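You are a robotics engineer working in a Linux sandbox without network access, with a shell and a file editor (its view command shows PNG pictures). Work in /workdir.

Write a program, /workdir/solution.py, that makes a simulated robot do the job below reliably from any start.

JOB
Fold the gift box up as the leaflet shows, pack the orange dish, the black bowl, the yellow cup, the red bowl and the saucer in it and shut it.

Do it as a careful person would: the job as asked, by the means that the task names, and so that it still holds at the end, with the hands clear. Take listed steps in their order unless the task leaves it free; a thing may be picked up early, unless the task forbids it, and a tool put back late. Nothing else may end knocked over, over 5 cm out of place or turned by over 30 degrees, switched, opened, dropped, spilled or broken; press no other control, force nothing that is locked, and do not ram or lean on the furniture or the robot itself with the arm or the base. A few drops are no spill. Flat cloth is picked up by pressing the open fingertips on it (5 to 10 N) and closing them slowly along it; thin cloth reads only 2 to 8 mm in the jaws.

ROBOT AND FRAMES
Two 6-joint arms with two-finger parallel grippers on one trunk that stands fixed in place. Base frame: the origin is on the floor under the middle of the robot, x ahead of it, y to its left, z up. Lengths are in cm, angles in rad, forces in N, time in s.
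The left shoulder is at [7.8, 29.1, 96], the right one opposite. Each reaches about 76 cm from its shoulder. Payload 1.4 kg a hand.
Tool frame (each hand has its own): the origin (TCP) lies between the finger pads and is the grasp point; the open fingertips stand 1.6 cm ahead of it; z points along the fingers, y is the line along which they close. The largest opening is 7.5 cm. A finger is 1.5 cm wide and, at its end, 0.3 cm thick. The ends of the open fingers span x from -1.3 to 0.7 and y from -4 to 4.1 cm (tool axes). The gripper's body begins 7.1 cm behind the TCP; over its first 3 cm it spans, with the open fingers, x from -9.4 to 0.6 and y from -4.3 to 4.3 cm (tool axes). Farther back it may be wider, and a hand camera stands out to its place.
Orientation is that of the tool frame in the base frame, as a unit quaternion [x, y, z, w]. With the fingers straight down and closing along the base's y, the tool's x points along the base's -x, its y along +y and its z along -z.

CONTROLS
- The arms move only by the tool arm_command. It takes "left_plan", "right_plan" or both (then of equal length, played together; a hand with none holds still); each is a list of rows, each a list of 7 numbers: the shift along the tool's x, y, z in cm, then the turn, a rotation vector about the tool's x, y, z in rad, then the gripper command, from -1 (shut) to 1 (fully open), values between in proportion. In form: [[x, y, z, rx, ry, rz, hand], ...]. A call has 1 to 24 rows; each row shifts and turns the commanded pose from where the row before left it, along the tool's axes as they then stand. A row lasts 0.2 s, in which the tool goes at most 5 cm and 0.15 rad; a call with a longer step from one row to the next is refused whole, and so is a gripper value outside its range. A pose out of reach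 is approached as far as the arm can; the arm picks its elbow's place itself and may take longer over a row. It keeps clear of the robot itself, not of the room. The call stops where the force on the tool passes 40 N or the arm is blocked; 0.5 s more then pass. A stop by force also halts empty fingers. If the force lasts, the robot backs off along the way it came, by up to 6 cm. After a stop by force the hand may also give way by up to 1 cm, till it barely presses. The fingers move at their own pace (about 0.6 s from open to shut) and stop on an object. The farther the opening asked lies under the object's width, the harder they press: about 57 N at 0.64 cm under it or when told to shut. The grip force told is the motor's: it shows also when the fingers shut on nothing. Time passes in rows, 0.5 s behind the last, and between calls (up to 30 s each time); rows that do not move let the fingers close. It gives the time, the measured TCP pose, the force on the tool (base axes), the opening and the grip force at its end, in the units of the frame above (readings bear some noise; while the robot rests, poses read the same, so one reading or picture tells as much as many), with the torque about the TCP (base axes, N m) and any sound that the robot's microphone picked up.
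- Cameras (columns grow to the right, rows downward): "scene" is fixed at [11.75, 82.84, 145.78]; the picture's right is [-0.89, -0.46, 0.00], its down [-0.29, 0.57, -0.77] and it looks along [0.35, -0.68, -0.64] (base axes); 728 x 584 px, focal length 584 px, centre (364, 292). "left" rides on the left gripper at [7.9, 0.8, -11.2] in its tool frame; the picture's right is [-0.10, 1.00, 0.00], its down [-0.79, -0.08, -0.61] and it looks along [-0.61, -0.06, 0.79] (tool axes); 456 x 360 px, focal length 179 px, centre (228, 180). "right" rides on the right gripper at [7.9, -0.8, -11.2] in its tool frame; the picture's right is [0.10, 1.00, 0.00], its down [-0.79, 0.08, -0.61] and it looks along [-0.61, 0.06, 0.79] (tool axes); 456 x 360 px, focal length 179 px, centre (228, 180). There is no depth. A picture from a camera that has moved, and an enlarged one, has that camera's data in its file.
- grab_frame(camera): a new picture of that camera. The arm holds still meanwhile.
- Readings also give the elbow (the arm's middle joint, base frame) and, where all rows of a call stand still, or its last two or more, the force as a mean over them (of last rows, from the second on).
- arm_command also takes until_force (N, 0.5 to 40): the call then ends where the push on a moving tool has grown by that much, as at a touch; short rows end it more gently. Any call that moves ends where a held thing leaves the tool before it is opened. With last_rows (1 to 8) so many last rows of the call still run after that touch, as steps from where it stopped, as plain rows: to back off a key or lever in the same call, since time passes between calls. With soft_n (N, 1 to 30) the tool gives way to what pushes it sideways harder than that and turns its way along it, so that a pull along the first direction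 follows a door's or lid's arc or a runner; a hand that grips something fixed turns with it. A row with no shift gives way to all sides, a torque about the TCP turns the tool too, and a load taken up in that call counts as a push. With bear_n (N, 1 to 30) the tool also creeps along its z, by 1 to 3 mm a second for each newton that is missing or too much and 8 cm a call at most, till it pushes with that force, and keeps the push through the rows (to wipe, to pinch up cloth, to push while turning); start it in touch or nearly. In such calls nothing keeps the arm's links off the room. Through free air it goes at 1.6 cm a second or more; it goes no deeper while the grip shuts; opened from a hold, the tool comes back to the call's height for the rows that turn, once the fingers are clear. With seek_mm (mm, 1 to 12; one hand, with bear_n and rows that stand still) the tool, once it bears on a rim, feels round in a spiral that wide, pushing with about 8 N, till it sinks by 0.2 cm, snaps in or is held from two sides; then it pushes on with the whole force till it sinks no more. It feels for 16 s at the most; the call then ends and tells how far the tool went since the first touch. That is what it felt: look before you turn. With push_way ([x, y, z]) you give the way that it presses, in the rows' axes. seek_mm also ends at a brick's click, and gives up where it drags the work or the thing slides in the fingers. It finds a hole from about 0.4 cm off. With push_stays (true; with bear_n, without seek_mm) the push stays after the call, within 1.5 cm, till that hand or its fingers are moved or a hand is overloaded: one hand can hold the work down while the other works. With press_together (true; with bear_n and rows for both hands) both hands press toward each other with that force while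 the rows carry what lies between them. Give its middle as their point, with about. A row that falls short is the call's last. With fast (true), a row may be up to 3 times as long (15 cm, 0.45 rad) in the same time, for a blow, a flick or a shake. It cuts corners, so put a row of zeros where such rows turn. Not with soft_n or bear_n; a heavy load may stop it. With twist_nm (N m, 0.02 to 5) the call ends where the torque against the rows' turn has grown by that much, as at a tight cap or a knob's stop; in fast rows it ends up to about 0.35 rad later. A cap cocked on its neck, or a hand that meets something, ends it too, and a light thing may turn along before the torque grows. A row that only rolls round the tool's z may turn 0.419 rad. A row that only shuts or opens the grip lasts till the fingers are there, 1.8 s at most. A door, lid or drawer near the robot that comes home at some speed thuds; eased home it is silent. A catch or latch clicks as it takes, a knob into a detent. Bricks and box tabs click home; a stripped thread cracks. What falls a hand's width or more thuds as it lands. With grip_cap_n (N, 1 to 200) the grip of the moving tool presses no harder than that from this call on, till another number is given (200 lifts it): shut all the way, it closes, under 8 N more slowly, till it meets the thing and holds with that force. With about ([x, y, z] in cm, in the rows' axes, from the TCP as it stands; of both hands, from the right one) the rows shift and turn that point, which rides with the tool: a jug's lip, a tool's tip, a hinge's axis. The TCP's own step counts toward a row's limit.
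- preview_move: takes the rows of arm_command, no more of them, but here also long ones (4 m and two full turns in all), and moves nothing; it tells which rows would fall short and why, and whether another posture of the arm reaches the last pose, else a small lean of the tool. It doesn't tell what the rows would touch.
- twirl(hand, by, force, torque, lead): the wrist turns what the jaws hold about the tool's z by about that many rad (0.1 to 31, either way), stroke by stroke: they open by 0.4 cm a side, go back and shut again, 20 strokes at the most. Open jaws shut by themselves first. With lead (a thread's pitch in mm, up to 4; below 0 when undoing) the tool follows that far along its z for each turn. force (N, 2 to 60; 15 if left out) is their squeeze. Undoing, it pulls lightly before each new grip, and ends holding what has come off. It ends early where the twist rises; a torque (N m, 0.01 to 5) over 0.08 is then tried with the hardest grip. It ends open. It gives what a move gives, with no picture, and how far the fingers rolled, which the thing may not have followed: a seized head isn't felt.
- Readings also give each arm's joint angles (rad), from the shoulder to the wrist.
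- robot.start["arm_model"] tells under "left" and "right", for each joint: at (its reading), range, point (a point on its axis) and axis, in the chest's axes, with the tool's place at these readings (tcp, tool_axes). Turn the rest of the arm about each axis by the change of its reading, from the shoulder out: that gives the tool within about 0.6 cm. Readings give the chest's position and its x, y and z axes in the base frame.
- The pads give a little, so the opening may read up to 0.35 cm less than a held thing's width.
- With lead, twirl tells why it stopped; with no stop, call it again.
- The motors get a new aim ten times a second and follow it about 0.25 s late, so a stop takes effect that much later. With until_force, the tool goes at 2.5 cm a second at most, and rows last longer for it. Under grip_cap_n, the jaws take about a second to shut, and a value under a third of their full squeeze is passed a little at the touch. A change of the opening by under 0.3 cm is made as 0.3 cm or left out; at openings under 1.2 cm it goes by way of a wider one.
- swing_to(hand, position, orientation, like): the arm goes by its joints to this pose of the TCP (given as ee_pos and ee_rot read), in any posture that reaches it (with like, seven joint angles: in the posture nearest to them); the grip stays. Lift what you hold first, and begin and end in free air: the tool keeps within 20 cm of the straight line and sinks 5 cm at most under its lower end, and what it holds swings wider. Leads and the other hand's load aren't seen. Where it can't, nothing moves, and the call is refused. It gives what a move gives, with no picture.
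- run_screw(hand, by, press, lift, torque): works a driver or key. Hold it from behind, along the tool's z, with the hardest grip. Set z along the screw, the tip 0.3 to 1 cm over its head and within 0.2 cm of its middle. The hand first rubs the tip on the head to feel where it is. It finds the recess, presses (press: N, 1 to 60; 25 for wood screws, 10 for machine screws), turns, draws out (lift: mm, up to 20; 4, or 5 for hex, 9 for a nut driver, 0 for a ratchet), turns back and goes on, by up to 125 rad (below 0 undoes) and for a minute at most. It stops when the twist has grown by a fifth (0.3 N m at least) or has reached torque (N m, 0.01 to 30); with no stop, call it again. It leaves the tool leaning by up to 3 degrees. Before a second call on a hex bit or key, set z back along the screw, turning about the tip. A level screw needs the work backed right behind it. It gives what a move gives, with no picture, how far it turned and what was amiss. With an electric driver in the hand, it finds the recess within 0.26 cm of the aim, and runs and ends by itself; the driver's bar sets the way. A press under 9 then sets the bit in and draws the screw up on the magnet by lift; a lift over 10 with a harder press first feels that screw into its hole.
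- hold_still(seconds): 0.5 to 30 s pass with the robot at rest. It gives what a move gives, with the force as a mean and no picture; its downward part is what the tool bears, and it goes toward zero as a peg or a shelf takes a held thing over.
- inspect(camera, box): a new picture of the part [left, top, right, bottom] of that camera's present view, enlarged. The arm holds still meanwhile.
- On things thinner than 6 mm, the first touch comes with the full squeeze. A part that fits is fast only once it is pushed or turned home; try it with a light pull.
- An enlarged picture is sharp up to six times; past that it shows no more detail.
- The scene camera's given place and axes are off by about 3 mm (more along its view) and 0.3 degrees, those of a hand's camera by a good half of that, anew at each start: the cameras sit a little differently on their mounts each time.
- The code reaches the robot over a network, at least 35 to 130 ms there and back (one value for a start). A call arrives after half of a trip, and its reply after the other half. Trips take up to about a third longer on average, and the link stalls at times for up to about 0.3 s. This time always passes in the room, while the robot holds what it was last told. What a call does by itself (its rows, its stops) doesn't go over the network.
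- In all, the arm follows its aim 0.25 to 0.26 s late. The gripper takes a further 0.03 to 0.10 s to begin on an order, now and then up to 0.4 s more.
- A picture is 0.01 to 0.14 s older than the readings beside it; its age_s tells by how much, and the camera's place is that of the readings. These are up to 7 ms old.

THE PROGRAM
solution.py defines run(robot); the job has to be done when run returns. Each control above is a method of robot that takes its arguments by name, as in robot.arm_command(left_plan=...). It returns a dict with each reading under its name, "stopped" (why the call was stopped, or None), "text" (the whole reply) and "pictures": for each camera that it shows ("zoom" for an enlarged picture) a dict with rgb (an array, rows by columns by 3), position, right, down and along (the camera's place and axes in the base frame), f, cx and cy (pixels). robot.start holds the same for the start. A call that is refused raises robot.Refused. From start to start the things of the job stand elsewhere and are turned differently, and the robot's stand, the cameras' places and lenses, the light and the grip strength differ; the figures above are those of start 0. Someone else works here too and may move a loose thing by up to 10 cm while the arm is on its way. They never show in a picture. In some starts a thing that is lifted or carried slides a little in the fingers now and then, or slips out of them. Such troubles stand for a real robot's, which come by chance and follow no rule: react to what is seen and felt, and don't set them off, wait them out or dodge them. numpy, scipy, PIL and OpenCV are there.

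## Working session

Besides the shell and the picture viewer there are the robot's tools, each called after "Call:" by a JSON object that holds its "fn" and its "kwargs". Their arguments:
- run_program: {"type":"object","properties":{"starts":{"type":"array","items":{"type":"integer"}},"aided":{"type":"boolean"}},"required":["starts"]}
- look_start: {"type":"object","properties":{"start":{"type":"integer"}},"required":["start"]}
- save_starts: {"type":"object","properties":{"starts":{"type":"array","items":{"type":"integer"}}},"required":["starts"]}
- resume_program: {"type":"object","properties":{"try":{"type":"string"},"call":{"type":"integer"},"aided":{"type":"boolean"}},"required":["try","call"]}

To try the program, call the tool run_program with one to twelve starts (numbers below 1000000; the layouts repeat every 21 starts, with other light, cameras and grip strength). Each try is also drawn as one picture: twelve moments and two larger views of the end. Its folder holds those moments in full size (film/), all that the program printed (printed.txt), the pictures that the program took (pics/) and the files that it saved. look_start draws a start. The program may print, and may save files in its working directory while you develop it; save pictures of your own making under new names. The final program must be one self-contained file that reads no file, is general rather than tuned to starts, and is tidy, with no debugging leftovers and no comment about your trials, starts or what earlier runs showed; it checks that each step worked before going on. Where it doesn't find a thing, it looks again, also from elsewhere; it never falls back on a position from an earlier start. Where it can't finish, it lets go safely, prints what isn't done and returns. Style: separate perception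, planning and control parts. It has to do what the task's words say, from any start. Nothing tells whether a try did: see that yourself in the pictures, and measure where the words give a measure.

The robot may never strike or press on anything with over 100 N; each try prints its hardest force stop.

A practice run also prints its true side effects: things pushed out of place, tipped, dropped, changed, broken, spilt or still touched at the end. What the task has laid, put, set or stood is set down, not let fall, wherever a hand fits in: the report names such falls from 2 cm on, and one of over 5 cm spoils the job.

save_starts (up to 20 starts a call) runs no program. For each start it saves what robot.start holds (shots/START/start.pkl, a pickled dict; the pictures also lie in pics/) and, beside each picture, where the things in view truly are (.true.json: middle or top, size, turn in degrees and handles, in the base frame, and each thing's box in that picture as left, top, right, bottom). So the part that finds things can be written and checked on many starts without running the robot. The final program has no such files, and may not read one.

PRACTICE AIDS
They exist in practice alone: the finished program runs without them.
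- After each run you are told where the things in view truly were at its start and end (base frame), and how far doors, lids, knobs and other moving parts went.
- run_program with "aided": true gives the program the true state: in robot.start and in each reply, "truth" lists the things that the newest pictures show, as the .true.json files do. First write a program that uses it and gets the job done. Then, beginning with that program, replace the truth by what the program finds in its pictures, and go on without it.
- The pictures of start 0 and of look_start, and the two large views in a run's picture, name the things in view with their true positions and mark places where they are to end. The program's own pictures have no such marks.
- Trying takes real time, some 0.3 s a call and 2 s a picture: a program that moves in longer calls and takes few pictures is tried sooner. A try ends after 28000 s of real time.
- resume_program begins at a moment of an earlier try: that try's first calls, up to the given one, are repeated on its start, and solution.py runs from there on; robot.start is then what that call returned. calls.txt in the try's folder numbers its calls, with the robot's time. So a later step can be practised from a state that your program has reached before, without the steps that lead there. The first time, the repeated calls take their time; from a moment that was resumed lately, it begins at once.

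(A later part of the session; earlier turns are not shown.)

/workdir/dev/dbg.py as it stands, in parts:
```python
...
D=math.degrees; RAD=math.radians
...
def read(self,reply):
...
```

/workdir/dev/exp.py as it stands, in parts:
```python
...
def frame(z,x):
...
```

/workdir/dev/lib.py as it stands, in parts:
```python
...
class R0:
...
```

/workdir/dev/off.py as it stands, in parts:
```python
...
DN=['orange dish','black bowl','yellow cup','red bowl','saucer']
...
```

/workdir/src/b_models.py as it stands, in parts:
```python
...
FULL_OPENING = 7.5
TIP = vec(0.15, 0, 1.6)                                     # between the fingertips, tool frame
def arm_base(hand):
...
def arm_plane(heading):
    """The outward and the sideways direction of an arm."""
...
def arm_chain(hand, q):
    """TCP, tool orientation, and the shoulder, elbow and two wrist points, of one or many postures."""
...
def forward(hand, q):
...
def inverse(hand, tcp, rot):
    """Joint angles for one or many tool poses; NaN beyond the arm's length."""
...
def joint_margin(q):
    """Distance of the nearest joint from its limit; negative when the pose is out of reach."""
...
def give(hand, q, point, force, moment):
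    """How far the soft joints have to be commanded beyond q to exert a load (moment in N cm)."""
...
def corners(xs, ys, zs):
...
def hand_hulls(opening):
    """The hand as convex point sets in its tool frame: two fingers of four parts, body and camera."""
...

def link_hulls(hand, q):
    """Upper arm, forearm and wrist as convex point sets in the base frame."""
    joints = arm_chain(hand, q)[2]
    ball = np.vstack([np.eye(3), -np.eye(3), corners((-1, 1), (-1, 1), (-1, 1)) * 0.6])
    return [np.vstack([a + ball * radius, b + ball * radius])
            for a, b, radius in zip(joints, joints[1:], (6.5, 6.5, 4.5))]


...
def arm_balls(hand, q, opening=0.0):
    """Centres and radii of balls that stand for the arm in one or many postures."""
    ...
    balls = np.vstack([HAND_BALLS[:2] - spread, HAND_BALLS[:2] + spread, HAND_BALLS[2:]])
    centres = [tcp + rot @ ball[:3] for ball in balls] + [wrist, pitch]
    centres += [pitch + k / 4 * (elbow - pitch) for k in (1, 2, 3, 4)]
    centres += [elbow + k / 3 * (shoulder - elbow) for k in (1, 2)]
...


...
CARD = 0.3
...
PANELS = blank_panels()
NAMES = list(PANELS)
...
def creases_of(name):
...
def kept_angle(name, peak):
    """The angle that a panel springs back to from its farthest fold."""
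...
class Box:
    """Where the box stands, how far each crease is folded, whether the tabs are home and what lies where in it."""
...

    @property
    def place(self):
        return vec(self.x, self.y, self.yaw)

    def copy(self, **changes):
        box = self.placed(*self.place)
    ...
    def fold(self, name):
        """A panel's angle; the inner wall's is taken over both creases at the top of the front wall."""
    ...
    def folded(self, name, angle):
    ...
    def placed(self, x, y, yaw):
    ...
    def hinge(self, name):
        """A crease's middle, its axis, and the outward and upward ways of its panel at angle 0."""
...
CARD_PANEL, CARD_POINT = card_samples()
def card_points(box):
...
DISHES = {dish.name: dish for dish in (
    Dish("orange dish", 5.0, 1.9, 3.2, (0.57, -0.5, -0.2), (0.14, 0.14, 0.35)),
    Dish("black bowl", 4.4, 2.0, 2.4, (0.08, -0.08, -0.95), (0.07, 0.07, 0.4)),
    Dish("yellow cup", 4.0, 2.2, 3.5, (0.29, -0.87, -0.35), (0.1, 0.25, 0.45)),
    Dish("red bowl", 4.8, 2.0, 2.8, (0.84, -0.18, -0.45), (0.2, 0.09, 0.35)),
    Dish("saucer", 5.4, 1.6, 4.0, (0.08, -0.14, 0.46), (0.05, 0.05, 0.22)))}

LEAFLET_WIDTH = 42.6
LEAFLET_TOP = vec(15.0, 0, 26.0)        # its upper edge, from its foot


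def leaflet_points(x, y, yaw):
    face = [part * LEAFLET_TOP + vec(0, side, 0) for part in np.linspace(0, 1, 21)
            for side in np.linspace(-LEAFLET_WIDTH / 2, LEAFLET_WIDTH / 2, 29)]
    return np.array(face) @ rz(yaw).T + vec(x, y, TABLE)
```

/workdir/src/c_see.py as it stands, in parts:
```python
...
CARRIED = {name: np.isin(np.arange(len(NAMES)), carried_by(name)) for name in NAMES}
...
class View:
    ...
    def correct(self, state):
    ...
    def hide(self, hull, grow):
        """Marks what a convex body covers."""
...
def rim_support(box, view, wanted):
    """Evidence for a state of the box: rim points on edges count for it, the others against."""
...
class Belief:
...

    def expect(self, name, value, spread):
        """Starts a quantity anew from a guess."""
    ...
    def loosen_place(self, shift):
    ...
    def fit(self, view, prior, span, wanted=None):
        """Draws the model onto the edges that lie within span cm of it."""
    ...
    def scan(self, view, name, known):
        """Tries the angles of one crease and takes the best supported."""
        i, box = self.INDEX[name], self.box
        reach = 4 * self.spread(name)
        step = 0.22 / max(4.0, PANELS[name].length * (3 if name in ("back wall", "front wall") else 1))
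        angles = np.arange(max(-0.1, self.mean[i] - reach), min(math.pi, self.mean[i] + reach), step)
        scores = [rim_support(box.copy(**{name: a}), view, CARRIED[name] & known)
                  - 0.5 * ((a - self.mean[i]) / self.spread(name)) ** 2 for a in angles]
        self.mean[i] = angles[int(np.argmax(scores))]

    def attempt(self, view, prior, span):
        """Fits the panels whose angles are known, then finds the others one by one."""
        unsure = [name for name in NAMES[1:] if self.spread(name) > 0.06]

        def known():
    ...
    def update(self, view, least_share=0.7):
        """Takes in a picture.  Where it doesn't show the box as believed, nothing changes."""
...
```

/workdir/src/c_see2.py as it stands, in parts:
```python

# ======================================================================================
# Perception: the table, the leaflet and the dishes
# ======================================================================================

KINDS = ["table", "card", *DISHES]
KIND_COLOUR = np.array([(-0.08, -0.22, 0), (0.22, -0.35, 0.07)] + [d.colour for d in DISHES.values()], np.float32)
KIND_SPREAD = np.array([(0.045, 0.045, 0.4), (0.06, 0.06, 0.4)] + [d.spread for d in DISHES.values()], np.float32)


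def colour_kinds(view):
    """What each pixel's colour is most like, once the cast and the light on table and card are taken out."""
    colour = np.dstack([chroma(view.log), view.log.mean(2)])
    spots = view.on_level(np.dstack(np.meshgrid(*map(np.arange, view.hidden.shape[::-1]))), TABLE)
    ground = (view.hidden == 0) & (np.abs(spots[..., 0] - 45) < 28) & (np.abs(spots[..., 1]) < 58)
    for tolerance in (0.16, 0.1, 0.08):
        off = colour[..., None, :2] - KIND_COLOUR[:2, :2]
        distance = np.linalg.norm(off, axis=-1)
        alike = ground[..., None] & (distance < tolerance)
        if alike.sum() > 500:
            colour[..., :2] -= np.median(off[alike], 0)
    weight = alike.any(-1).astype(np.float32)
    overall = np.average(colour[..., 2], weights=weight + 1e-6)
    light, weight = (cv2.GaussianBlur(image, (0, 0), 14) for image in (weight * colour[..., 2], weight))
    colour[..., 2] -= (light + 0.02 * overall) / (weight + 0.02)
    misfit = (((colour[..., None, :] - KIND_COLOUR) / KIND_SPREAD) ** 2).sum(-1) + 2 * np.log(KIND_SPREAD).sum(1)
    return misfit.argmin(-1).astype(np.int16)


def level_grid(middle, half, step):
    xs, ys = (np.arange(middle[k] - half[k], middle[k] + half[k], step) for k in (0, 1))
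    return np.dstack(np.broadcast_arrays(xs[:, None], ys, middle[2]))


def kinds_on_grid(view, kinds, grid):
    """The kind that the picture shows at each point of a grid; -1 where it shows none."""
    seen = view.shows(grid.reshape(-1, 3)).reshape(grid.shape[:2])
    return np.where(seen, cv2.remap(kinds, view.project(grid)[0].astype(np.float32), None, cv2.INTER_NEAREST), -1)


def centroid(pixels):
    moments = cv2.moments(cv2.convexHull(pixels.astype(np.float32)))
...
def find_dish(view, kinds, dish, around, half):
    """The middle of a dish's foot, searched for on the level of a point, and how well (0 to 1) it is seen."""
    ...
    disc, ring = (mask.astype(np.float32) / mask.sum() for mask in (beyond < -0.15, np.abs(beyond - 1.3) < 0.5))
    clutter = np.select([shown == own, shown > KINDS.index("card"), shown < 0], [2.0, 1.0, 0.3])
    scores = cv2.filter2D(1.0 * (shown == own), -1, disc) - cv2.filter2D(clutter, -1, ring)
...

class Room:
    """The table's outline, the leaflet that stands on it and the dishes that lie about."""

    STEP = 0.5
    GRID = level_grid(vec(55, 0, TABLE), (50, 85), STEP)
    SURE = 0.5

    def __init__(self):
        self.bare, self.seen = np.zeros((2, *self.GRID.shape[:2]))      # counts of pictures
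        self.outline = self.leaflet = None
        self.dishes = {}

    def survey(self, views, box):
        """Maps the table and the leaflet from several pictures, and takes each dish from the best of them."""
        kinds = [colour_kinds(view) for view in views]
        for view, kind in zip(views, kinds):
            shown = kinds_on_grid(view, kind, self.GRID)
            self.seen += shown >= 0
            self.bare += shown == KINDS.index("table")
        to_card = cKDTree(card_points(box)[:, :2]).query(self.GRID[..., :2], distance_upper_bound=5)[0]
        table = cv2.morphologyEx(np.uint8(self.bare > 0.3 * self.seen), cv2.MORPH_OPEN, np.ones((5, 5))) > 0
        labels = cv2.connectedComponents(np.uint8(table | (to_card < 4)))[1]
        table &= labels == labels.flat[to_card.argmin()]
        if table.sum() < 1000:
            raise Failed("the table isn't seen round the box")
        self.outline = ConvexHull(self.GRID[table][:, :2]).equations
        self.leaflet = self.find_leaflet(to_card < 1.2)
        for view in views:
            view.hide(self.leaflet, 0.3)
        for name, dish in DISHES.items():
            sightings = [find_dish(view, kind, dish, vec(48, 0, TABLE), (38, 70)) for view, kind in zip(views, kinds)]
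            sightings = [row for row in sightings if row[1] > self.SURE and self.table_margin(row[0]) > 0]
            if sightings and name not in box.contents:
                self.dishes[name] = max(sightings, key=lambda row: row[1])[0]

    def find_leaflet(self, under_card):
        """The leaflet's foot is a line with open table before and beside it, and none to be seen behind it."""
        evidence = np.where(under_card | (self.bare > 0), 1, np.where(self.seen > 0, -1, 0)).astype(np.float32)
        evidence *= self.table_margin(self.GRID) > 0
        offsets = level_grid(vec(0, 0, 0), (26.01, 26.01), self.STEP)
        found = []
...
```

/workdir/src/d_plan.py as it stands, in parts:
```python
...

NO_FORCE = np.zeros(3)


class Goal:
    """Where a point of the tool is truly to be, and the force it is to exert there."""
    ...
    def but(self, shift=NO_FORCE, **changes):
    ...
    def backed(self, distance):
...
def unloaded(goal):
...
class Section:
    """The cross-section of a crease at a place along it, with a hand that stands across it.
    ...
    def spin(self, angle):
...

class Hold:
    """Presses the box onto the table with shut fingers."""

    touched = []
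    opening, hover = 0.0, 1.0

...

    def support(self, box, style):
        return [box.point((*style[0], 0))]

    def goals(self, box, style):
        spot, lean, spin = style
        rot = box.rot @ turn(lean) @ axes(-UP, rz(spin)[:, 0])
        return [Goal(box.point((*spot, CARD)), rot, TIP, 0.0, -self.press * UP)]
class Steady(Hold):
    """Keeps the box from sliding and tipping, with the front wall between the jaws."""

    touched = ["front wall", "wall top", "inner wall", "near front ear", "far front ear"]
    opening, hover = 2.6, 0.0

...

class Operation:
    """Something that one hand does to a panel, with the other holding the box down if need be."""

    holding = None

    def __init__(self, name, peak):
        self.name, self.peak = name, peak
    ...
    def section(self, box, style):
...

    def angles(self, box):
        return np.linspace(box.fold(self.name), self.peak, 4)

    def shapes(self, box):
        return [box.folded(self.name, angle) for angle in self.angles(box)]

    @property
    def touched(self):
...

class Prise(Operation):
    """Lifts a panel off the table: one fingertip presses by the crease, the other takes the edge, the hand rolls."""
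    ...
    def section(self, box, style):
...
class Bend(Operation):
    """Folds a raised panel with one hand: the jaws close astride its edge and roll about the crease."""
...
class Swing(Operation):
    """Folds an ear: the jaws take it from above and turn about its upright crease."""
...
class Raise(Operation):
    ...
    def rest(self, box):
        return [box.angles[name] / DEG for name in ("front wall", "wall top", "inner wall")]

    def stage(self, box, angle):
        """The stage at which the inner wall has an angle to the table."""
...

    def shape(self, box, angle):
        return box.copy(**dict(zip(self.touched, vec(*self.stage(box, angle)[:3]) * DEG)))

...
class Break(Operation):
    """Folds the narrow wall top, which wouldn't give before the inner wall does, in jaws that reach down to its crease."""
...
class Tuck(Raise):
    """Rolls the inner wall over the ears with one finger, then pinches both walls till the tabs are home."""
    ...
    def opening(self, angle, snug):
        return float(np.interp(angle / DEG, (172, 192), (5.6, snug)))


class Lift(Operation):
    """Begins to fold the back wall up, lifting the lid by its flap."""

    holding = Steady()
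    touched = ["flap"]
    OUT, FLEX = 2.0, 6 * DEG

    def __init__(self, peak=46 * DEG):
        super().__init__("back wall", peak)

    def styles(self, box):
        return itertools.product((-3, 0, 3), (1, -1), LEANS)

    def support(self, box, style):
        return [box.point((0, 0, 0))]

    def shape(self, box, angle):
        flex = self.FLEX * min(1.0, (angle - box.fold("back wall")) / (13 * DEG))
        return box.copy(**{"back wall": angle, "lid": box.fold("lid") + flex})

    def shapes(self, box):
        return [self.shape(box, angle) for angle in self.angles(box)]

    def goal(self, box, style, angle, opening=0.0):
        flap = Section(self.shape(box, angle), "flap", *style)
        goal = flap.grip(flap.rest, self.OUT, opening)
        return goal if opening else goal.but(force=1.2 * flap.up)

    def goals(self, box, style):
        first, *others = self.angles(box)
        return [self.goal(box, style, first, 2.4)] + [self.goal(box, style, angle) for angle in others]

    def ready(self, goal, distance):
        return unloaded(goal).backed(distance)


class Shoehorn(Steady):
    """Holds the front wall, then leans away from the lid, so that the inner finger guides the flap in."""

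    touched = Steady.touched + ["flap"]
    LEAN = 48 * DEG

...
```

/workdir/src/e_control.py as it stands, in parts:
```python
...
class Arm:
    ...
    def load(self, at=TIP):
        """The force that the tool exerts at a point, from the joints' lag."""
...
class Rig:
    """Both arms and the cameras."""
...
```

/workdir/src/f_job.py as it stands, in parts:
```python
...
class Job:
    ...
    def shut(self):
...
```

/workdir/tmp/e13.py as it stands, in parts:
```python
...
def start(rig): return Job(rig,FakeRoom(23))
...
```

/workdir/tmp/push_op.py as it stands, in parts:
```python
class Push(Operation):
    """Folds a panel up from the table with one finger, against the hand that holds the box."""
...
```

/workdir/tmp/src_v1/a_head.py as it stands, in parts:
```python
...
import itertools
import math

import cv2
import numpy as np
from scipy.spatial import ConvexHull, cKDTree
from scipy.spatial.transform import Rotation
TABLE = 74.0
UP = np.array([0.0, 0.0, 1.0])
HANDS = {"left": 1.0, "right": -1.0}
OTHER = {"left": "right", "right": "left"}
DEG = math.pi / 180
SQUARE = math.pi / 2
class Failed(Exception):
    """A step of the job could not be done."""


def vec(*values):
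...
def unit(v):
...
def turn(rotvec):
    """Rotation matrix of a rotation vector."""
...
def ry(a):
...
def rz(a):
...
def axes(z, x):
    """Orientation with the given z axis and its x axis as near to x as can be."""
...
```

```bash
cd /workdir && python3 - <<'E'
p='src/b_models.py'; s=open(p).read()
s=s.replace('''def link_hulls(hand, q):
    """Upper arm, forearm and wrist as convex point sets in the base frame."""
    joints = arm_chain(hand, q)[2]
''','''def wrist_motor(hand, q, pitch, wrist):
    """The far end of the motor that stands out from the wrist."""
    return wrist + np.cross(wrist - pitch, arm_plane(-HANDS[hand] * q[..., 0])[1])


def link_hulls(hand, q):
    """Upper arm, forearm, wrist and its motor as convex point sets in the base frame."""
    joints = arm_chain(hand, q)[2]
    joints += (wrist_motor(hand, q, *joints[2:]),)
''')
s=s.replace('(6.5, 6.5, 4.5))]','(6.5, 6.5, 4.5, 3.4))]')
s=s.replace('''    centres = [tcp + rot @ ball[:3] for ball in balls] + [wrist, pitch]
''','''    motor = wrist_motor(hand, q, pitch, wrist)
    centres = [tcp + rot @ ball[:3] for ball in balls] + [motor, (motor + wrist) / 2, wrist, pitch]
''')
s=s.replace('[4.2, 4.5, 5, 5.5, 6, 6.5, 6.5, 6.5])','[3, 3.2, 4.2, 4.5, 5, 5.5, 6, 6.5, 6.5, 6.5])')
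s=s.replace('''LEAFLET_WIDTH = 42.6
LEAFLET_TOP = vec(15.0, 0, 26.0)        # its upper edge, from its foot


def leaflet_points(x, y, yaw):
    face = [part * LEAFLET_TOP + vec(0, side, 0) for part in np.linspace(0, 1, 21)
            for side in np.linspace(-LEAFLET_WIDTH / 2, LEAFLET_WIDTH / 2, 29)]
    return np.array(face) @ rz(yaw).T + vec(x, y, TABLE)
''','''

class Leaflet:
    """A board that leans back on a stand."""

    WIDTH, HEIGHT, LEAN, DEPTH = 42.6, 30.0, 30 * DEG, 17.0

    def __init__(self, x, y, yaw):
        self.foot, self.rot = vec(x, y, TABLE), rz(yaw) @ ry(self.LEAN)
        sides = (-self.WIDTH / 2, self.WIDTH / 2)
        self.hull = self.foot + np.vstack([corners((0,), sides, (0, self.HEIGHT)) @ self.rot.T,
                                           corners((self.DEPTH,), sides, (0,)) @ rz(yaw).T])

    def distance(self, points):
        local = (points - self.foot) @ self.rot
        return np.linalg.norm(local - np.clip(local, (0, -self.WIDTH / 2, 0), (self.DEPTH, self.WIDTH / 2, self.HEIGHT)),
                              axis=-1)
''')
open(p,'w').write(s)

p='src/c_see2.py'; s=open(p).read()
s=s.replace('[2.0, 1.0, 0.3]','[2.0, 1.0, 0.45]')
i=s.index('class Room:')
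s=s[:i]+'''class Room:
    """The table's outline, the leaflet that stands on it and the dishes that lie about."""

    STEP = 0.5
    GRID = level_grid(vec(55, 0, TABLE), (50, 85), STEP)
    SURE = 0.6

    def __init__(self):
        self.bare, self.seen = np.zeros((2, *self.GRID.shape[:2]))      # counts of pictures
        self.outline = self.leaflet = None
        self.dishes = {}

    def survey(self, views, box):
        """Maps the table and the leaflet."""
        for view in views:
            shown = kinds_on_grid(view, colour_kinds(view), self.GRID)
            self.seen += shown >= 0
            self.bare += shown == KINDS.index("table")
        to_card = cKDTree(card_points(box)[:, :2]).query(self.GRID[..., :2], distance_upper_bound=5)[0]
        table = cv2.morphologyEx(np.uint8(self.bare > 0.3 * self.seen), cv2.MORPH_OPEN, np.ones((5, 5))) > 0
        labels = cv2.connectedComponents(np.uint8(table | (to_card < 4)))[1]
        table &= labels == labels.flat[to_card.argmin()]
        if table.sum() > 1000:
            self.outline = ConvexHull(self.GRID[table][:, :2]).equations
            self.leaflet = self.find_leaflet(to_card < 1.2)

    def find_leaflet(self, under_card):
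        """The leaflet's foot is a line with open table before and beside it, and none to be seen behind it."""
        evidence = np.where(under_card | (self.bare > 0), 1, np.where(self.seen > 0, -1, 0)).astype(np.float32)
        evidence *= self.table_margin(self.GRID) > 0
        offsets = level_grid(vec(0, 0, 0), (26.01, 26.01), self.STEP)
        found = []
        for yaw in np.arange(-40, 41, 2) * DEG:
            behind, beside = np.moveaxis(offsets @ rz(yaw), -1, 0)[:2]
            beside = np.abs(beside) - Leaflet.WIDTH / 2
            template = np.where((behind > 0) & (beside < 0), -1.0, 1.0) * (np.abs(behind) < 4) * (beside < 4)
            scores = cv2.filter2D(evidence, -1, template.astype(np.float32))
            found.append((scores.max(), *self.GRID.reshape(-1, 3)[scores.argmax(), :2], yaw))
        return Leaflet(*max(found)[1:])

    def find_dishes(self, views, names):
        """Notes where dishes lie, each from the best of some pictures; returns the names of those that are seen.

        A dish that was seen before is looked for near that place, another one all over the table.
        """
        for view in views:
            view.hide(self.leaflet.hull, 0.3)
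        kinds, found = [colour_kinds(view) for view in views], []
        for name in names:
            area = (self.dishes[name], (13, 13)) if name in self.dishes else (vec(48, 0, TABLE), (36, 68))
            sightings = [find_dish(view, kind, DISHES[name], *area) for view, kind in zip(views, kinds)]
            sightings = [row for row in sightings if row[1] > self.SURE and self.table_margin(row[0]) > 0]
            if sightings:
                self.dishes[name] = max(sightings, key=lambda row: row[1])[0]
                found.append(name)
        return found

    def table_margin(self, points):
        return -(points[..., :2] @ self.outline[:, :2].T + self.outline[:, 2]).max(-1)

    def leaflet_distance(self, points):
        return self.leaflet.distance(points) if self.leaflet else np.full(points.shape[:-1], math.inf)

    def dish_distance(self, name, points):
        dish, local = DISHES[name], points - self.dishes[name]
        return np.hypot(np.maximum(np.linalg.norm(local[..., :2], axis=-1) - dish.radius, 0),
                        np.maximum(local[..., 2] - dish.height, 0))
'''
open(p,'w').write(s)

p='src/c_see.py'; s=open(p).read()
old=s[s.index('        i, box = self.INDEX[name], self.box\n        reach'):s.index('        self.mean[i] = angles[int')]
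s=s.replace(old,'''        i, box = self.INDEX[name], self.box
        step = 0.22 / max(4.0, PANELS[name].length * (3 if name in ("back wall", "front wall") else 1))
        angles = np.arange(-0.25, 2.2, step)
        scores = [rim_support(box.copy(**{name: a}), view, CARRIED[name] & known)
                  - 2 * math.log1p(((a - self.mean[i]) / self.spread(name)) ** 2 / 4) for a in angles]
''')
s=s.replace('''        unsure = [name for name in NAMES[1:] if self.spread(name) > 0.06]
''','''        unsure = self.unsure()
''')
s=s.replace('''    def expect(self, name, value, spread):''','''    def unsure(self):
        return [name for name in NAMES[1:] if self.spread(name) > 0.06]

    def expect(self, name, value, spread):''')
s+='''
    def expect_angles(self, box, spreads):
        """Starts some creases anew from those of a box."""
        for name, spread in spreads.items():
            self.expect(name, box.angles[name], spread)

    def recognise(self, view, guesses):
        """Takes in a picture under the best of several guesses, each a box with the spreads of some creases."""
        before, results = (self.mean, self.cov), []
        for guess in guesses:
            self.mean, self.cov = before[0].copy(), before[1].copy()
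            self.expect_angles(*guess)
            if self.update(view):
                results.append(self.last_fit)
        if results:
            self.last_fit = max(results, key=lambda fit: fit.merit)
        self.mean, self.cov = (self.last_fit.mean, self.last_fit.cov) if results else before
        view.correct(self.mean)
        return bool(results)

    def find_again(self, view):
        """Takes in a picture that shows the box clearly, though some way from where it was believed to be."""
        before = self.mean.copy(), self.cov.copy()
        self.loosen_place(5.0)
        if self.update(view, 0.8) and self.last_fit.matched >= 70:
            return True
        self.mean, self.cov = before
        view.correct(self.mean)
        return False
'''
open(p,'w').write(s)

# ---- planning: operations
p='src/d_plan.py'; s=open(p).read()
s=s[:s.index('''

# ======================================================================================
# Planning: reach''')]
s=s.replace('''class Hold:
    """Presses the box onto the table with shut fingers."""

    touched = []
    opening''','''class Task:
    """Something for one hand to do, in one of several styles.

    goals() gives the hand's main poses and shapes() the box's at each of them, touched the panels
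    that the fingers may meet, and support() the points that need the table under them.  The planner
    sets way, and holder if the other hand has to hold the box.
    """

    name, touched, hands = "box", [], tuple(HANDS)
    holding = way = holder = None

    def __str__(self):
        return f"{type(self).__name__.lower()} the {self.name}"

    def shapes(self, box):
        return [box]

    def support(self, box, style):
        return [box.point((0, 0, 0))]


class Hold(Task):
    """Presses the box onto the table with shut fingers."""

    opening''')
s=s.replace('''class Operation:
    """Something that one hand does to a panel, with the other holding the box down if need be."""

    holding = None

''','''class Fold(Task):
    """Takes a panel to a peak angle."""

''')
s=s.replace('(Operation)','(Fold)')
s=s.replace('''    @property
    def touched(self):
        """The panels that the fingers may touch."""
        return creases_of(self.name)
''','''    def outcome(self, box):
        return box.folded(self.name, max(box.fold(self.name), kept_angle(self.name, self.peak)))

    @property
    def touched(self):
        return creases_of(self.name)
''')
s=s.replace('''    def support(self, box, style):
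        return [box.point((0, 0, 0))]

    def goals(self, box, style):
        crease = self.section(box, style)
        return [self.astride''','''    def goals(self, box, style):
        crease = self.section(box, style)
        return [self.astride''')
s=s.replace('''    def support(self, box, style):
        return [box.point((0, 0, 0))]

    def shape(self, box, angle):''','''    def shape(self, box, angle):''')
s=s.replace('''    def angles(self, box):
        return [box.fold(self.name), self.peak]

''','''    def angles(self, box):
        return [box.fold(self.name), self.peak]

    def outcome(self, box):
        return box.copy(**{self.name: box.angles[self.name] + 18 * DEG})

''')
s=s.replace('''class Flatten(Fold):''','''class Carry(Bend):
    """Slides the box along a path of places, holding it by a raised side."""

    def __init__(self, name, box, path):
        super().__init__(name, box.fold(name) if box.fold(name) > 78 * DEG else SQUARE)
        self.path = path


class Flatten(Fold):''')
s=s.replace('''class Raise(Fold):''','''FRONT = ["front wall", "wall top", "inner wall"]


def with_front(box, *degrees):
    return box.copy(**dict(zip(FRONT, vec(*degrees) * DEG)))


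class Raise(Fold):''')
s=s.replace('''    touched = ["front wall", "wall top", "inner wall", "near front ear", "far front ear"]
    OUT''','''    touched = Steady.touched
    OUT''')
s=s.replace('''        return [box.angles[name] / DEG for name in ("front wall", "wall top", "inner wall")]
''','''        return [box.angles[name] / DEG for name in FRONT]

    def outcome(self, box):
        return with_front(box, 50, 5, 22)
''')
s=s.replace('''        return box.copy(**dict(zip(self.touched, vec(*self.stage(box, angle)[:3]) * DEG)))''','''        return with_front(box, *self.stage(box, angle)[:3])''')
s=s.replace('''    def shape(self, box, angle):
        front = np.interp''','''    def outcome(self, box):
        return with_front(box, 50, 46, 18)

    def shape(self, box, angle):
        front = np.interp''')
s=s.replace('''        return float(np.interp(angle / DEG, (172, 192), (5.6, snug)))

''','''        return float(np.interp(angle / DEG, (172, 192), (5.6, snug)))

    def outcome(self, box):
        return with_front(box, 90, 74, 105)

    def pinch(self, box, style, height, width, press):
        """The inner fingertip at a height, a width away from the front wall's face."""
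        goal = self.goal(box, style, self.peak)
        point = box.point((box.local(goal.point)[0], width - 8.82, height + 0.5 * abs(math.sin(style[2]))))
        return Goal(point, goal.rot, TIP + np.sign(goal.at - TIP) * width / 2, width, -press * UP)


class Seat(Fold):
    """Presses on the top of the front wall till the tabs click home."""

    touched = Raise.touched
    HEIGHT = 5.4

    def __init__(self):
        super().__init__("inner wall", math.pi)

    def styles(self, box):
        return itertools.product((-3, 0, 3), (1, -1), LEANS[2:-2])

    def support(self, box, style):
        return [box.point((style[0], -8, 0))]

    def shapes(self, box):
        return [box]

    def outcome(self, box):
        box = with_front(box, 90, 90, 90)
        box.locked = True
        return box

    def goals(self, box, style):
        along, flip, lean = style
        return [Goal(box.point((along, -8.15, self.HEIGHT)), box.rot @ ry(lean) @ axes(-UP, (0, flip, 0)),
                     TIP, 0.0, -20 * UP)]

''')
s=s.replace('''    def shape(self, box, angle):
        flex =''','''    def outcome(self, box):
        return box.copy(**{"back wall": 13 * DEG, "lid": 5 * DEG})

    def shape(self, box, angle):
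        flex =''')
i=s.index('class Shoehorn(Steady)')
s=s[:i]+'''class Push(Fold):
    """Pushes the lifted lid up with shut fingers, which folds the back wall."""

    holding = Steady()
    touched = ["lid", "flap"]

    def __init__(self, peak=100 * DEG):
        super().__init__("lid", peak)

    def styles(self, box):
        return itertools.product((-3, 0, 3), (1, -1), LEANS[1:-1], vec(-33, -45) * DEG)

    def rest(self, box):
        """The lid's angle to the table."""
        return box.fold("back wall") + box.fold("lid")

    def outcome(self, box):
        return box.copy(**{"back wall": 46 * DEG, "lid": 8 * DEG})

    def shape(self, box, angle):
        back = min(SQUARE, box.fold("back wall") + 0.85 * (angle - self.rest(box)))
        return box.copy(**{"back wall": back, "lid": angle - back})

    def angles(self, box):
        return np.linspace(self.rest(box), self.peak, 3)

    def shapes(self, box):
        return [self.shape(box, angle) for angle in self.angles(box)]

    def goal(self, box, style, angle):
        """The fingers' side against the lid's end at first, their tips on its face later."""
        wall = Section(box, "back wall", *style)
        corner = self.shape(box, angle).hinge("flap")[0] + style[0] * wall.axis
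        finger = wall.spin(max(angle, SQUARE + wall.roll))
        bite = np.interp(angle / DEG, (120, 150), (3.2, 5.5))
        return Goal(corner - finger @ (bite * wall.out + (CARD + wall.corner) * UP), wall.spin(wall.roll) @ wall.upright,
                    TIP, 0.0, 1.5 * wall.spin(angle)[:, 2])

    def goals(self, box, style):
        first, *others = [self.goal(box, style, angle) for angle in self.angles(box)]
        return [first.but(-unit(first.force))] + others

    def ready(self, goal, distance):
        return unloaded(goal).backed(distance)


class Shoehorn(Steady):
    """Holds the front wall and leans away from the lid, so that the flap lands on the inner finger.

    As the hand rolls up again, that finger guides the flap in behind the wall.
    """

    touched = Steady.touched + ["flap"]
    WIDE, STEEP = 48 * DEG, 24 * DEG

    def styles(self, box):
        return itertools.product([(x, -8.33) for x in (-3.5, 0, 3.5)], [vec(0, lean, 0) for lean in LEANS[2:-2]],
                                 (0, math.pi))

    def leaning(self, box, style, lean, slack=0.0, press=0.0):
        """The outer fingertip stays on the wall's face, and the inner finger lies on its top."""
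        upright = super().goals(box, style)[0].rot
        opening = 0.98 * math.cos(lean) + 1.9 * math.sin(lean) + slack
        outer = vec(0, -np.sign(upright[:, 1] @ box.rot[:, 1]), 0)
        return Goal(box.point((style[0][0], -8.82, 3.45)), turn(box.rot[:, 0] * lean) @ upright,
                    TIP + outer * opening / 2, opening, -press * UP)

    def goals(self, box, style):
        wide, steep = (self.leaning(box, style, lean) for lean in (self.WIDE, self.STEEP))
        return 3 * super().goals(box, style) + [wide, wide, steep, wide.backed(4)]


class Shut(Push):
    """Pushes the raised lid over and down."""

    holding = Shoehorn()
    UPRIGHT = 118 * DEG         # up to here the lid would tip the box if that weren't held fast
    LANDED, GUIDED = 157 * DEG, 170 * DEG

    def __init__(self):
        super().__init__(math.pi)

    def outcome(self, box):
        return box.copy(**{"back wall": SQUARE, "lid": SQUARE, "flap": SQUARE})

    def angles(self, box):
        first = self.rest(box)
        return [first, max(first, 95 * DEG), max(first, self.UPRIGHT), 138 * DEG, self.LANDED, 166 * DEG, self.peak]


class Grasp(Task):
    """Has the jaws round a dish that stands at one of some spots, given in the box frame.

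    The hand leans about the line along which it closes; the broad side of its fingers faces a heading.
    """

    LEANS = np.arange(-10, 41, 10) * DEG
    GAP = 0.3           # under the fingertips

    def __init__(self, name, spots, spare):
        self.name, self.dish, self.spots = name, DISHES[name], spots
        self.opening = min(FULL_OPENING, 2 * self.dish.radius + spare)

    def styles(self, box):
        return itertools.product(self.spots, self.LEANS, np.arange(24) * 15 * DEG)

    def awkwardness(self, style):
        return abs(style[1])

    def support(self, box, style):
        return [box.point(style[0])]

    def goal(self, centre, lean, heading):
        """The pads at the rim of a dish whose foot is at a point of the base frame."""
        rim = self.dish.height - 0.1
        bite = (rim - self.GAP - 0.55 * abs(math.sin(lean))) / (math.cos(lean) + 0.3 * math.sin(lean))
        return Goal(centre + rim * UP, rz(heading) @ ry(-lean) @ DOWN, TIP - bite * vec(0.3, 0, 1), self.opening)

    def goals(self, box, style):
        spot, lean, heading = style
        goal = self.goal(box.point(spot), lean, box.yaw + heading)
        return [goal, goal.but(7 * UP)]


class Take(Grasp):
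    def __init__(self, name, box, centre):
        super().__init__(name, [box.local(centre)], 2.6)


class Park(Grasp):
    """Puts a dish, which is taken in a way that the planner sets, somewhere else on the table."""

    taken = None

    def __init__(self, name, spots):
        super().__init__(name, spots, 1.5)


class Pack(Park):
    """Puts the smallest dish in the middle of the box and another in a free corner."""

    MIDDLE, HALF = vec(0, 0.5), vec(6.3, 7.0)       # of the floor that the wings and the flap leave free
    SMALLEST = min(DISHES.values(), key=lambda dish: dish.radius)

    def __init__(self, name, box):
        radius = DISHES[name].radius
        corner = unit(self.HALF - radius) * (radius + self.SMALLEST.radius + 0.75)
        slots = [vec(0, 0)] if name == self.SMALLEST.name else [corner * (x, y) for x in (-1, 1) for y in (-1, 1)]
        spots = sorted((self.eased(self.MIDDLE + slot, radius, box) for slot in slots), key=lambda row: -row[0])
        Grasp.__init__(self, name, [spot for gap, spot in spots if gap > min(0.1, spots[0][0] - 0.1)], 0.7)

    def eased(self, slot, radius, box):
        """The gap to the other dishes and the spot, at or near a slot."""
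        spots = level_grid(vec(*slot, CARD), (1.6, 1.61), 0.2).reshape(-1, 3)
        gaps = np.minimum((self.HALF + 0.6 - radius - np.abs(spots[:, :2] - self.MIDDLE)).min(1), 0.6)
        for name, centre in box.contents.items():
            gaps = np.minimum(gaps, np.linalg.norm(spots - centre, axis=1) - radius - DISHES[name].radius)
        best = np.argmax(gaps - 0.2 * np.linalg.norm(spots[:, :2] - slot, axis=1))
        return gaps[best], spots[best]

    def outcome(self, box):
        box = box.copy()
        box.contents[self.name] = min(self.spots, key=lambda spot: (spot[1], spot[0]))
        return box


def next_task(box, sides):
    """What the leaflet and the packing ask for next; None when the box is shut."""
    angle = {name: value / DEG for name, value in box.angles.items()}

    def erect(name, least, peak):
        if angle[name] < 12:
            return Prise(name, box.fold(name) + 42 * DEG)
        if angle[name] < 48:
            return Bend(name, 112 * DEG)
        return Flatten(name, peak * DEG) if angle[name] < least else None

    def steps_in_order():
        if not box.locked:
            if angle["front wall"] < 30:
                yield erect(sides[0], 0, 0)
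                if box.fold("inner wall") < 11 * DEG:
                    yield Prise("inner wall", box.fold("inner wall") + 42 * DEG)
                yield from (erect(side, 78, 152) for side in sides[::-1])
                ears = [f"{side} {end} ear" for end in ("front", "back") for side in ("near", "far")]
                yield from (Swing(ear, 148 * DEG) for ear in ears if angle[ear] < 72)
                yield Raise()
            if angle["wall top"] + angle["inner wall"] < 45:
                yield Break()
            yield Tuck() if angle["wall top"] + angle["inner wall"] < 155 else Seat()
        lid = angle["back wall"] + angle["lid"]
        if lid < 8:
            yield from (erect(wing, 90, 168) for wing in ("near wing", "far wing"))
            yield erect("flap", 66, 132)
            yield Lift()
        if lid < 36:
            yield Push()
        yield from (Pack(name, box) for name in DISHES if name not in box.contents)
        if lid < 172:
            yield Shut()

    return next(filter(None, steps_in_order()), None)
'''
s=s.replace('''NO_FORCE = np.zeros(3)
''','''NO_FORCE = np.zeros(3)
DOWN = axes(-UP, (-1, 0, 0))        # fingers down, camera toward the robot
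''')
open(p,'w').write(s)

open('src/d_plan2.py','w').write('''

# ======================================================================================
# Planning: reach, clearance, routes and the place of the box
# ======================================================================================
# A margin is positive when all is well; one unit is about a centimetre or a tenth of a radian.

HAND_PLANES = [np.unique(ConvexHull(part).equations.round(5), axis=0) for part in hand_hulls(0.0)[4:]]
PLATFORM_FRONT, PLATFORM_TOP = 16.3, 89.0
BENT_ELBOW = 0.68
AMPLE = 1.5


def strain(margin):
    """What a short margin costs."""
    return np.where(margin > 0, np.maximum(0, AMPLE - margin) ** 2 / AMPLE, math.inf)


def raised_points(box, touched=()):
    """Points of the card and the contents that stand above the table, and which of them lie on certain panels."""
    points = np.vstack([card_points(box)] + [box.point(spot) + DISHES[name].points for name, spot in box.contents.items()])
    gripped = np.zeros(len(points), bool)
    gripped[:len(CARD_PANEL)] = np.isin(CARD_PANEL, [NAMES.index(name) for name in touched])
    raised = points[:, 2] > TABLE + 0.6
    return points[raised], gripped[raised]


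def hand_margin(goal, points, gripped):
    """Clearance of the hand from the table and from points, of which some may be between the jaws."""
    local = (points - goal.tcp) @ goal.rot
    from_finger = np.column_stack([local[:, 0], np.abs(local[:, 1]) - goal.opening / 2, local[:, 2]])[~gripped]
    margin = AMPLE
    for k, planes in enumerate(HAND_PLANES):
        near = from_finger if k < 4 else local
        if len(near):
            margin = min(margin, (near @ planes[:, :3].T + planes[:, 3]).max(1).min() - (0.1 if k < 3 else 0.5))
    for k, hull in enumerate(hand_hulls(goal.opening)):
        if k not in (0, 4):
            margin = min(margin, (hull @ goal.rot[2]).min() + goal.tcp[2] - TABLE - (0.4 if k in (1, 5) else 1.0))
    return margin


def posture_margin(q):
    return np.minimum(10 * joint_margin(q) - 1, np.nan_to_num(10 * (q[..., 2] - BENT_ELBOW), nan=-9))


def balls_gap(first, second):
    """The least gap between two sets of balls, for any leading axes."""
    (a, radii), (b, other_radii) = first, second
    squares = dot(a, a)[..., None] + dot(b, b)[..., None, :] - 2 * a @ b.swapaxes(-1, -2)
    return (np.sqrt(np.maximum(squares, 0)) - radii[:, None] - other_radii).min((-1, -2))


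def platform_margin(balls):
    centres, radii = balls
    beyond = np.maximum(centres[..., [0, 2]] - vec(PLATFORM_FRONT, PLATFORM_TOP), 0)
    return (np.linalg.norm(beyond, axis=-1) - radii)[..., :-4].min(-1) - 1.5


def place_rotations(places):
    out, side = arm_plane(places[:, 2])
    return np.stack([out, side, 0 * out + UP], -1)


def at_places(points, places):
    """Points of a box that stands at the origin, for each of many places (rows of x, y and yaw)."""
    return points @ place_rotations(places).swapaxes(1, 2) + (places * vec(1, 1, 0))[:, None]


def path_between(start, end):
    count = np.linalg.norm((end - start) * vec(1, 1, 20)) + 1
    return start + steps(0, 1, 1 / count)[:, None] * (end - start)


class Way:
    """One hand and one style for a task, with the goals for a box that stands at the origin."""

    def __init__(self, hand, style, goals, support, cost, tall):
        self.hand, self.style, self.support, self.cost, self.tall = hand, style, np.array(support), cost, tall
        self.opening = max(goal.opening for goal in goals)
        self.tcps, self.rots, self.points, self.forces, self.moments = (
            np.array([getattr(goal, key) for goal in goals]) for key in ("tcp", "rot", "point", "force", "moment"))


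class Planner:
    CARRY_COST, PARK_COST, RETRY_COST, CLOSED = 2.5, 1.5, 0.6, 30.0
    GRID = np.stack(np.meshgrid(np.arange(26, 57, 3), np.arange(-24, 13, 4), np.arange(-40, 41, 10) * DEG,
                                indexing="ij"), -1)

    def __init__(self, room):
        self.room = room
        self.sides = ["near side", "far side"]
        self.maps = {}
        self.tried = Counter()

    # ---- One task ----

    def room_margin(self, balls):
        centres, radii = balls
        return np.minimum(platform_margin(balls), (self.room.leaflet_distance(centres) - radii).min(-1) - 0.5)

    def in_the_way(self, balls, names):
        """For each dish, whether an arm comes too near it; the last axes of the balls are goal, ball and place."""
        centres, radii = balls
        return [(self.room.dish_distance(name, centres) - radii).min((-1, -2)) < 0.8 for name in names]

    def ways(self, task, box, shapes):
        """The ways in which a hand keeps clear of the box itself, the least awkward first."""
        box = box.placed(0, 0, 0)
        clouds = [raised_points(shape.placed(0, 0, 0), task.touched) for shape in shapes]
        points = clouds[0][0]
        tall = cKDTree(points) if len(clouds) == 1 and (points[:, 2] > TABLE + 10).any() else None
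        ways = []
        for style in task.styles(box):
            goals = task.goals(box, style)
            margin = min(hand_margin(goal, *cloud) for goal, cloud in zip(itertools.cycle(goals), clouds))
            cost = task.awkwardness(style) + strain(margin)
            if margin > 0:
                ways += [Way(hand, style, goals, task.support(box, style),
                             cost + self.RETRY_COST * self.tried[str(task), hand, str(style)], tall)
                         for hand in task.hands]
        return sorted(ways, key=lambda way: way.cost)

    def rate(self, way, places, index, dishes=()):
        """Of the places with some indices, those where a way is open; its cost and the arm's balls there.

        The balls are those of the arm as it lies and as it is commanded.
        """
        rots = place_rotations(places[index])
        q = inverse(way.hand, at_places(way.tcps, places[index]), rots[:, None] @ way.rots)
        margin = np.minimum(posture_margin(q).min(1),
                            self.room.table_margin(at_places(way.support, places[index])).min(1) * 2 - 2)
        index, rots, q, margin = (array[margin > 0] for array in (index, rots, q, margin))
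        if len(index) == 0:
            return index, margin, None
        lag = give(way.hand, q, at_places(way.points, places[index]), way.forces @ rots.swapaxes(1, 2),
                   way.moments @ rots.swapaxes(1, 2))
        lying, commanded = (arm_balls(way.hand, posture, way.opening) for posture in (q, q + lag))
        margins = [10 * joint_margin(q + lag), 20 * (0.28 - np.linalg.norm(lag[..., 3:], axis=-1)),
                   self.room_margin(lying), platform_margin(commanded)]
        if way.tall:
            local = (lying[0][..., -10:, :] - (places[index] * vec(1, 1, 0))[:, None, None]) @ rots[:, None]
            margins.append((way.tall.query(local, distance_upper_bound=10)[0] - lying[1][-10:]).min(-1))
        cost = way.cost + strain(np.minimum(margin, np.min(margins, (0, 2))))
        cost = cost + self.PARK_COST * 2 * sum(self.in_the_way(lying, dishes))
        return index, cost, (np.concatenate([lying[0], commanded[0]], 2), np.tile(lying[1], 2))

    def best(self, task, box, places, depth, dishes=()):
        """For each place the least cost of a task, with the worker's and the holder's way.

        Holders are sought for that many of each hand's best ways.
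        """
        shapes, everywhere = task.shapes(box), np.arange(len(places))
        costs = {hand: np.full((len(places), depth), math.inf) for hand in HANDS}
        workers = {hand: np.full((len(places), depth), None) for hand in HANDS}
        centres = {}
        for way in self.ways(task, box, shapes):
            known = costs[way.hand]
            index, cost, balls = self.rate(way, places, everywhere[known.max(1) > way.cost], dishes)
            better = cost < known[index].max(1)
            if better.any():
                slots = index[better], known[index[better]].argmax(1)
                centres.setdefault(way.hand, np.zeros((*known.shape, *balls[0].shape[1:])))[slots] = balls[0][better]
                known[slots], workers[way.hand][slots] = cost[better], way
        total, chosen = np.full(len(places), math.inf), np.full((len(places), 2), None)

        def offer(index, cost, hand, holder):
            better = cost.min(1) < total[index]
            index, slots = index[better], cost[better].argmin(1)
            total[index], chosen[index, 0], chosen[index, 1] = cost[better].min(1), workers[hand][index, slots], holder

        if not task.holding:
            for hand in HANDS:
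                offer(everywhere, costs[hand], hand, None)
        for holder in self.ways(task.holding, box, shapes) if task.holding else ():
            hand = OTHER[holder.hand]
            index, cost, balls = self.rate(holder, places, everywhere[costs[hand].min(1) + holder.cost < total], dishes)
            if len(index):
                gaps = balls_gap((centres[hand][index], balls[1]), (balls[0][:, None], balls[1])).min(-1)
                offer(index, costs[hand][index] + cost[:, None] + strain(gaps / 2 - 1.2), hand, holder)
        return total, chosen

    def choose(self, task, box):
        """Gives a task its best way where the box stands; returns the cost."""
        cost, chosen = self.best(task, box, box.place[None], 12 if task.holding else 1, list(self.room.dishes))
        task.way, task.holder = chosen[0]
        return cost[0]

    def by_grip(self, task, box):
        """The best cost and way of grasping a dish, for each hand and lean."""
        others, found = [name for name in self.room.dishes if name != task.name], {}
        for way in self.ways(task, box, task.shapes(box)):
            key = way.hand, way.style[1]
            if way.cost < found.get(key, [math.inf])[0]:
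                cost = self.rate(way, box.place[None], np.arange(1), others)[1].min(initial=math.inf)
                if cost < found.get(key, [math.inf])[0]:
                    found[key] = cost, way
        return found

    def choose_transfer(self, task, box):
        """Gives a task that moves a dish its best ways of taking it and of putting it down; returns the cost."""
        takes = self.by_grip(Take(task.name, box, self.room.dishes[task.name]), box)
        puts = self.by_grip(task, box)
        options = [(takes[key][0] + puts[key][0], takes[key][1], puts[key][1]) for key in takes if key in puts]
        cost, task.taken, task.way = min(options, key=lambda row: row[0], default=(math.inf, None, None))
        return cost

    def parking(self, name, box, path=()):
        """The task of putting a dish within easy reach, clear of the box where it is and where it will go."""
        card = at_places(card_points(box.placed(0, 0, 0))[::3], np.array([box.place, *path]))
        spots = level_grid(vec(45, 0, TABLE), (24, 66), 2.0).reshape(-1, 3)
        clearance = cKDTree(card.reshape(-1, 3)[:, :2]).query(spots[:, :2])[0] - DISHES[name].radius
        margins = [clearance - 3, self.room.table_margin(spots) - 4.5, self.room.leaflet_distance(spots) - 9,
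                   np.linalg.norm(spots - self.room.dishes[name], axis=1) - 5]
        margins += [self.room.dish_distance(other, spots) - 6.5 for other in self.room.dishes if other != name]
        chosen = []
        for hand in HANDS:
            merit = (np.minimum(clearance, 14) - 0.3 * np.abs(np.linalg.norm((spots - arm_base(hand))[:, :2], axis=1) - 42)
                     - 0.06 * np.linalg.norm(spots - self.room.dishes[name], axis=1))
            merit[np.min(margins, 0) < 0] = -math.inf
            for _ in range(2):
                if merit.max() > -math.inf:
                    chosen.append(spots[merit.argmax()])
                    merit[np.linalg.norm(spots - chosen[-1], axis=1) < 8] = -math.inf
        task = Park(name, [box.local(spot) for spot in chosen])
        if self.choose_transfer(task, box) == math.inf:
            raise Failed(f"the {name} can't be moved")
        return task

    # ---- The whole job ----

    def remaining(self, box):
        """The tasks that are left, each with the box as it should be by then."""
        tasks = []
        while task := next_task(box, self.sides):
            if isinstance(task, Pack) and task.name in self.room.dishes:
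                task.hands = [min(HANDS, key=lambda hand: np.linalg.norm(self.room.dishes[task.name] - arm_base(hand)))]
            tasks.append((task, box))
            box = task.outcome(box)
        return tasks

    def standing_room(self, box, places):
        """Where the box has its floor on the table and is clear of the leaflet."""
        floor = np.column_stack([PANELS["floor"].outline, [TABLE] * 4])
        card = card_points(box.placed(0, 0, 0))[::5]
        return ((self.room.table_margin(at_places(floor, places)).min(1) > 0.8)
                & (self.room.leaflet_distance(at_places(card, places)).min(1) > 1.5))

    def cost_map(self, task, box):
        """A task's cost at each place of the grid, with a share of the cost round it, as the box may slide."""
        key = str(task), tuple(task.hands)
        if key not in self.maps:
            places = self.GRID.reshape(-1, 3)
            cost, free = np.full(len(places), self.CLOSED), self.standing_room(box, places)
            cost[free] = np.minimum(self.best(task, box, places[free], 2 if task.holding else 1)[0], self.CLOSED)
            around = uniform_filter(np.minimum(cost, cost.min() + 5).reshape(self.GRID.shape[:3]), 3, mode="nearest")
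            self.maps[key] = cost + 0.3 * np.maximum(0, around.ravel() - cost)
        return self.maps[key]

    def swept_dishes(self, box, path, within):
        card = at_places(card_points(box.placed(0, 0, 0))[::2], path[::-2]) * vec(1, 1, 0)
        return [name for name in self.room.dishes if self.room.dish_distance(name, card).min() < within]

    def carriers(self, box):
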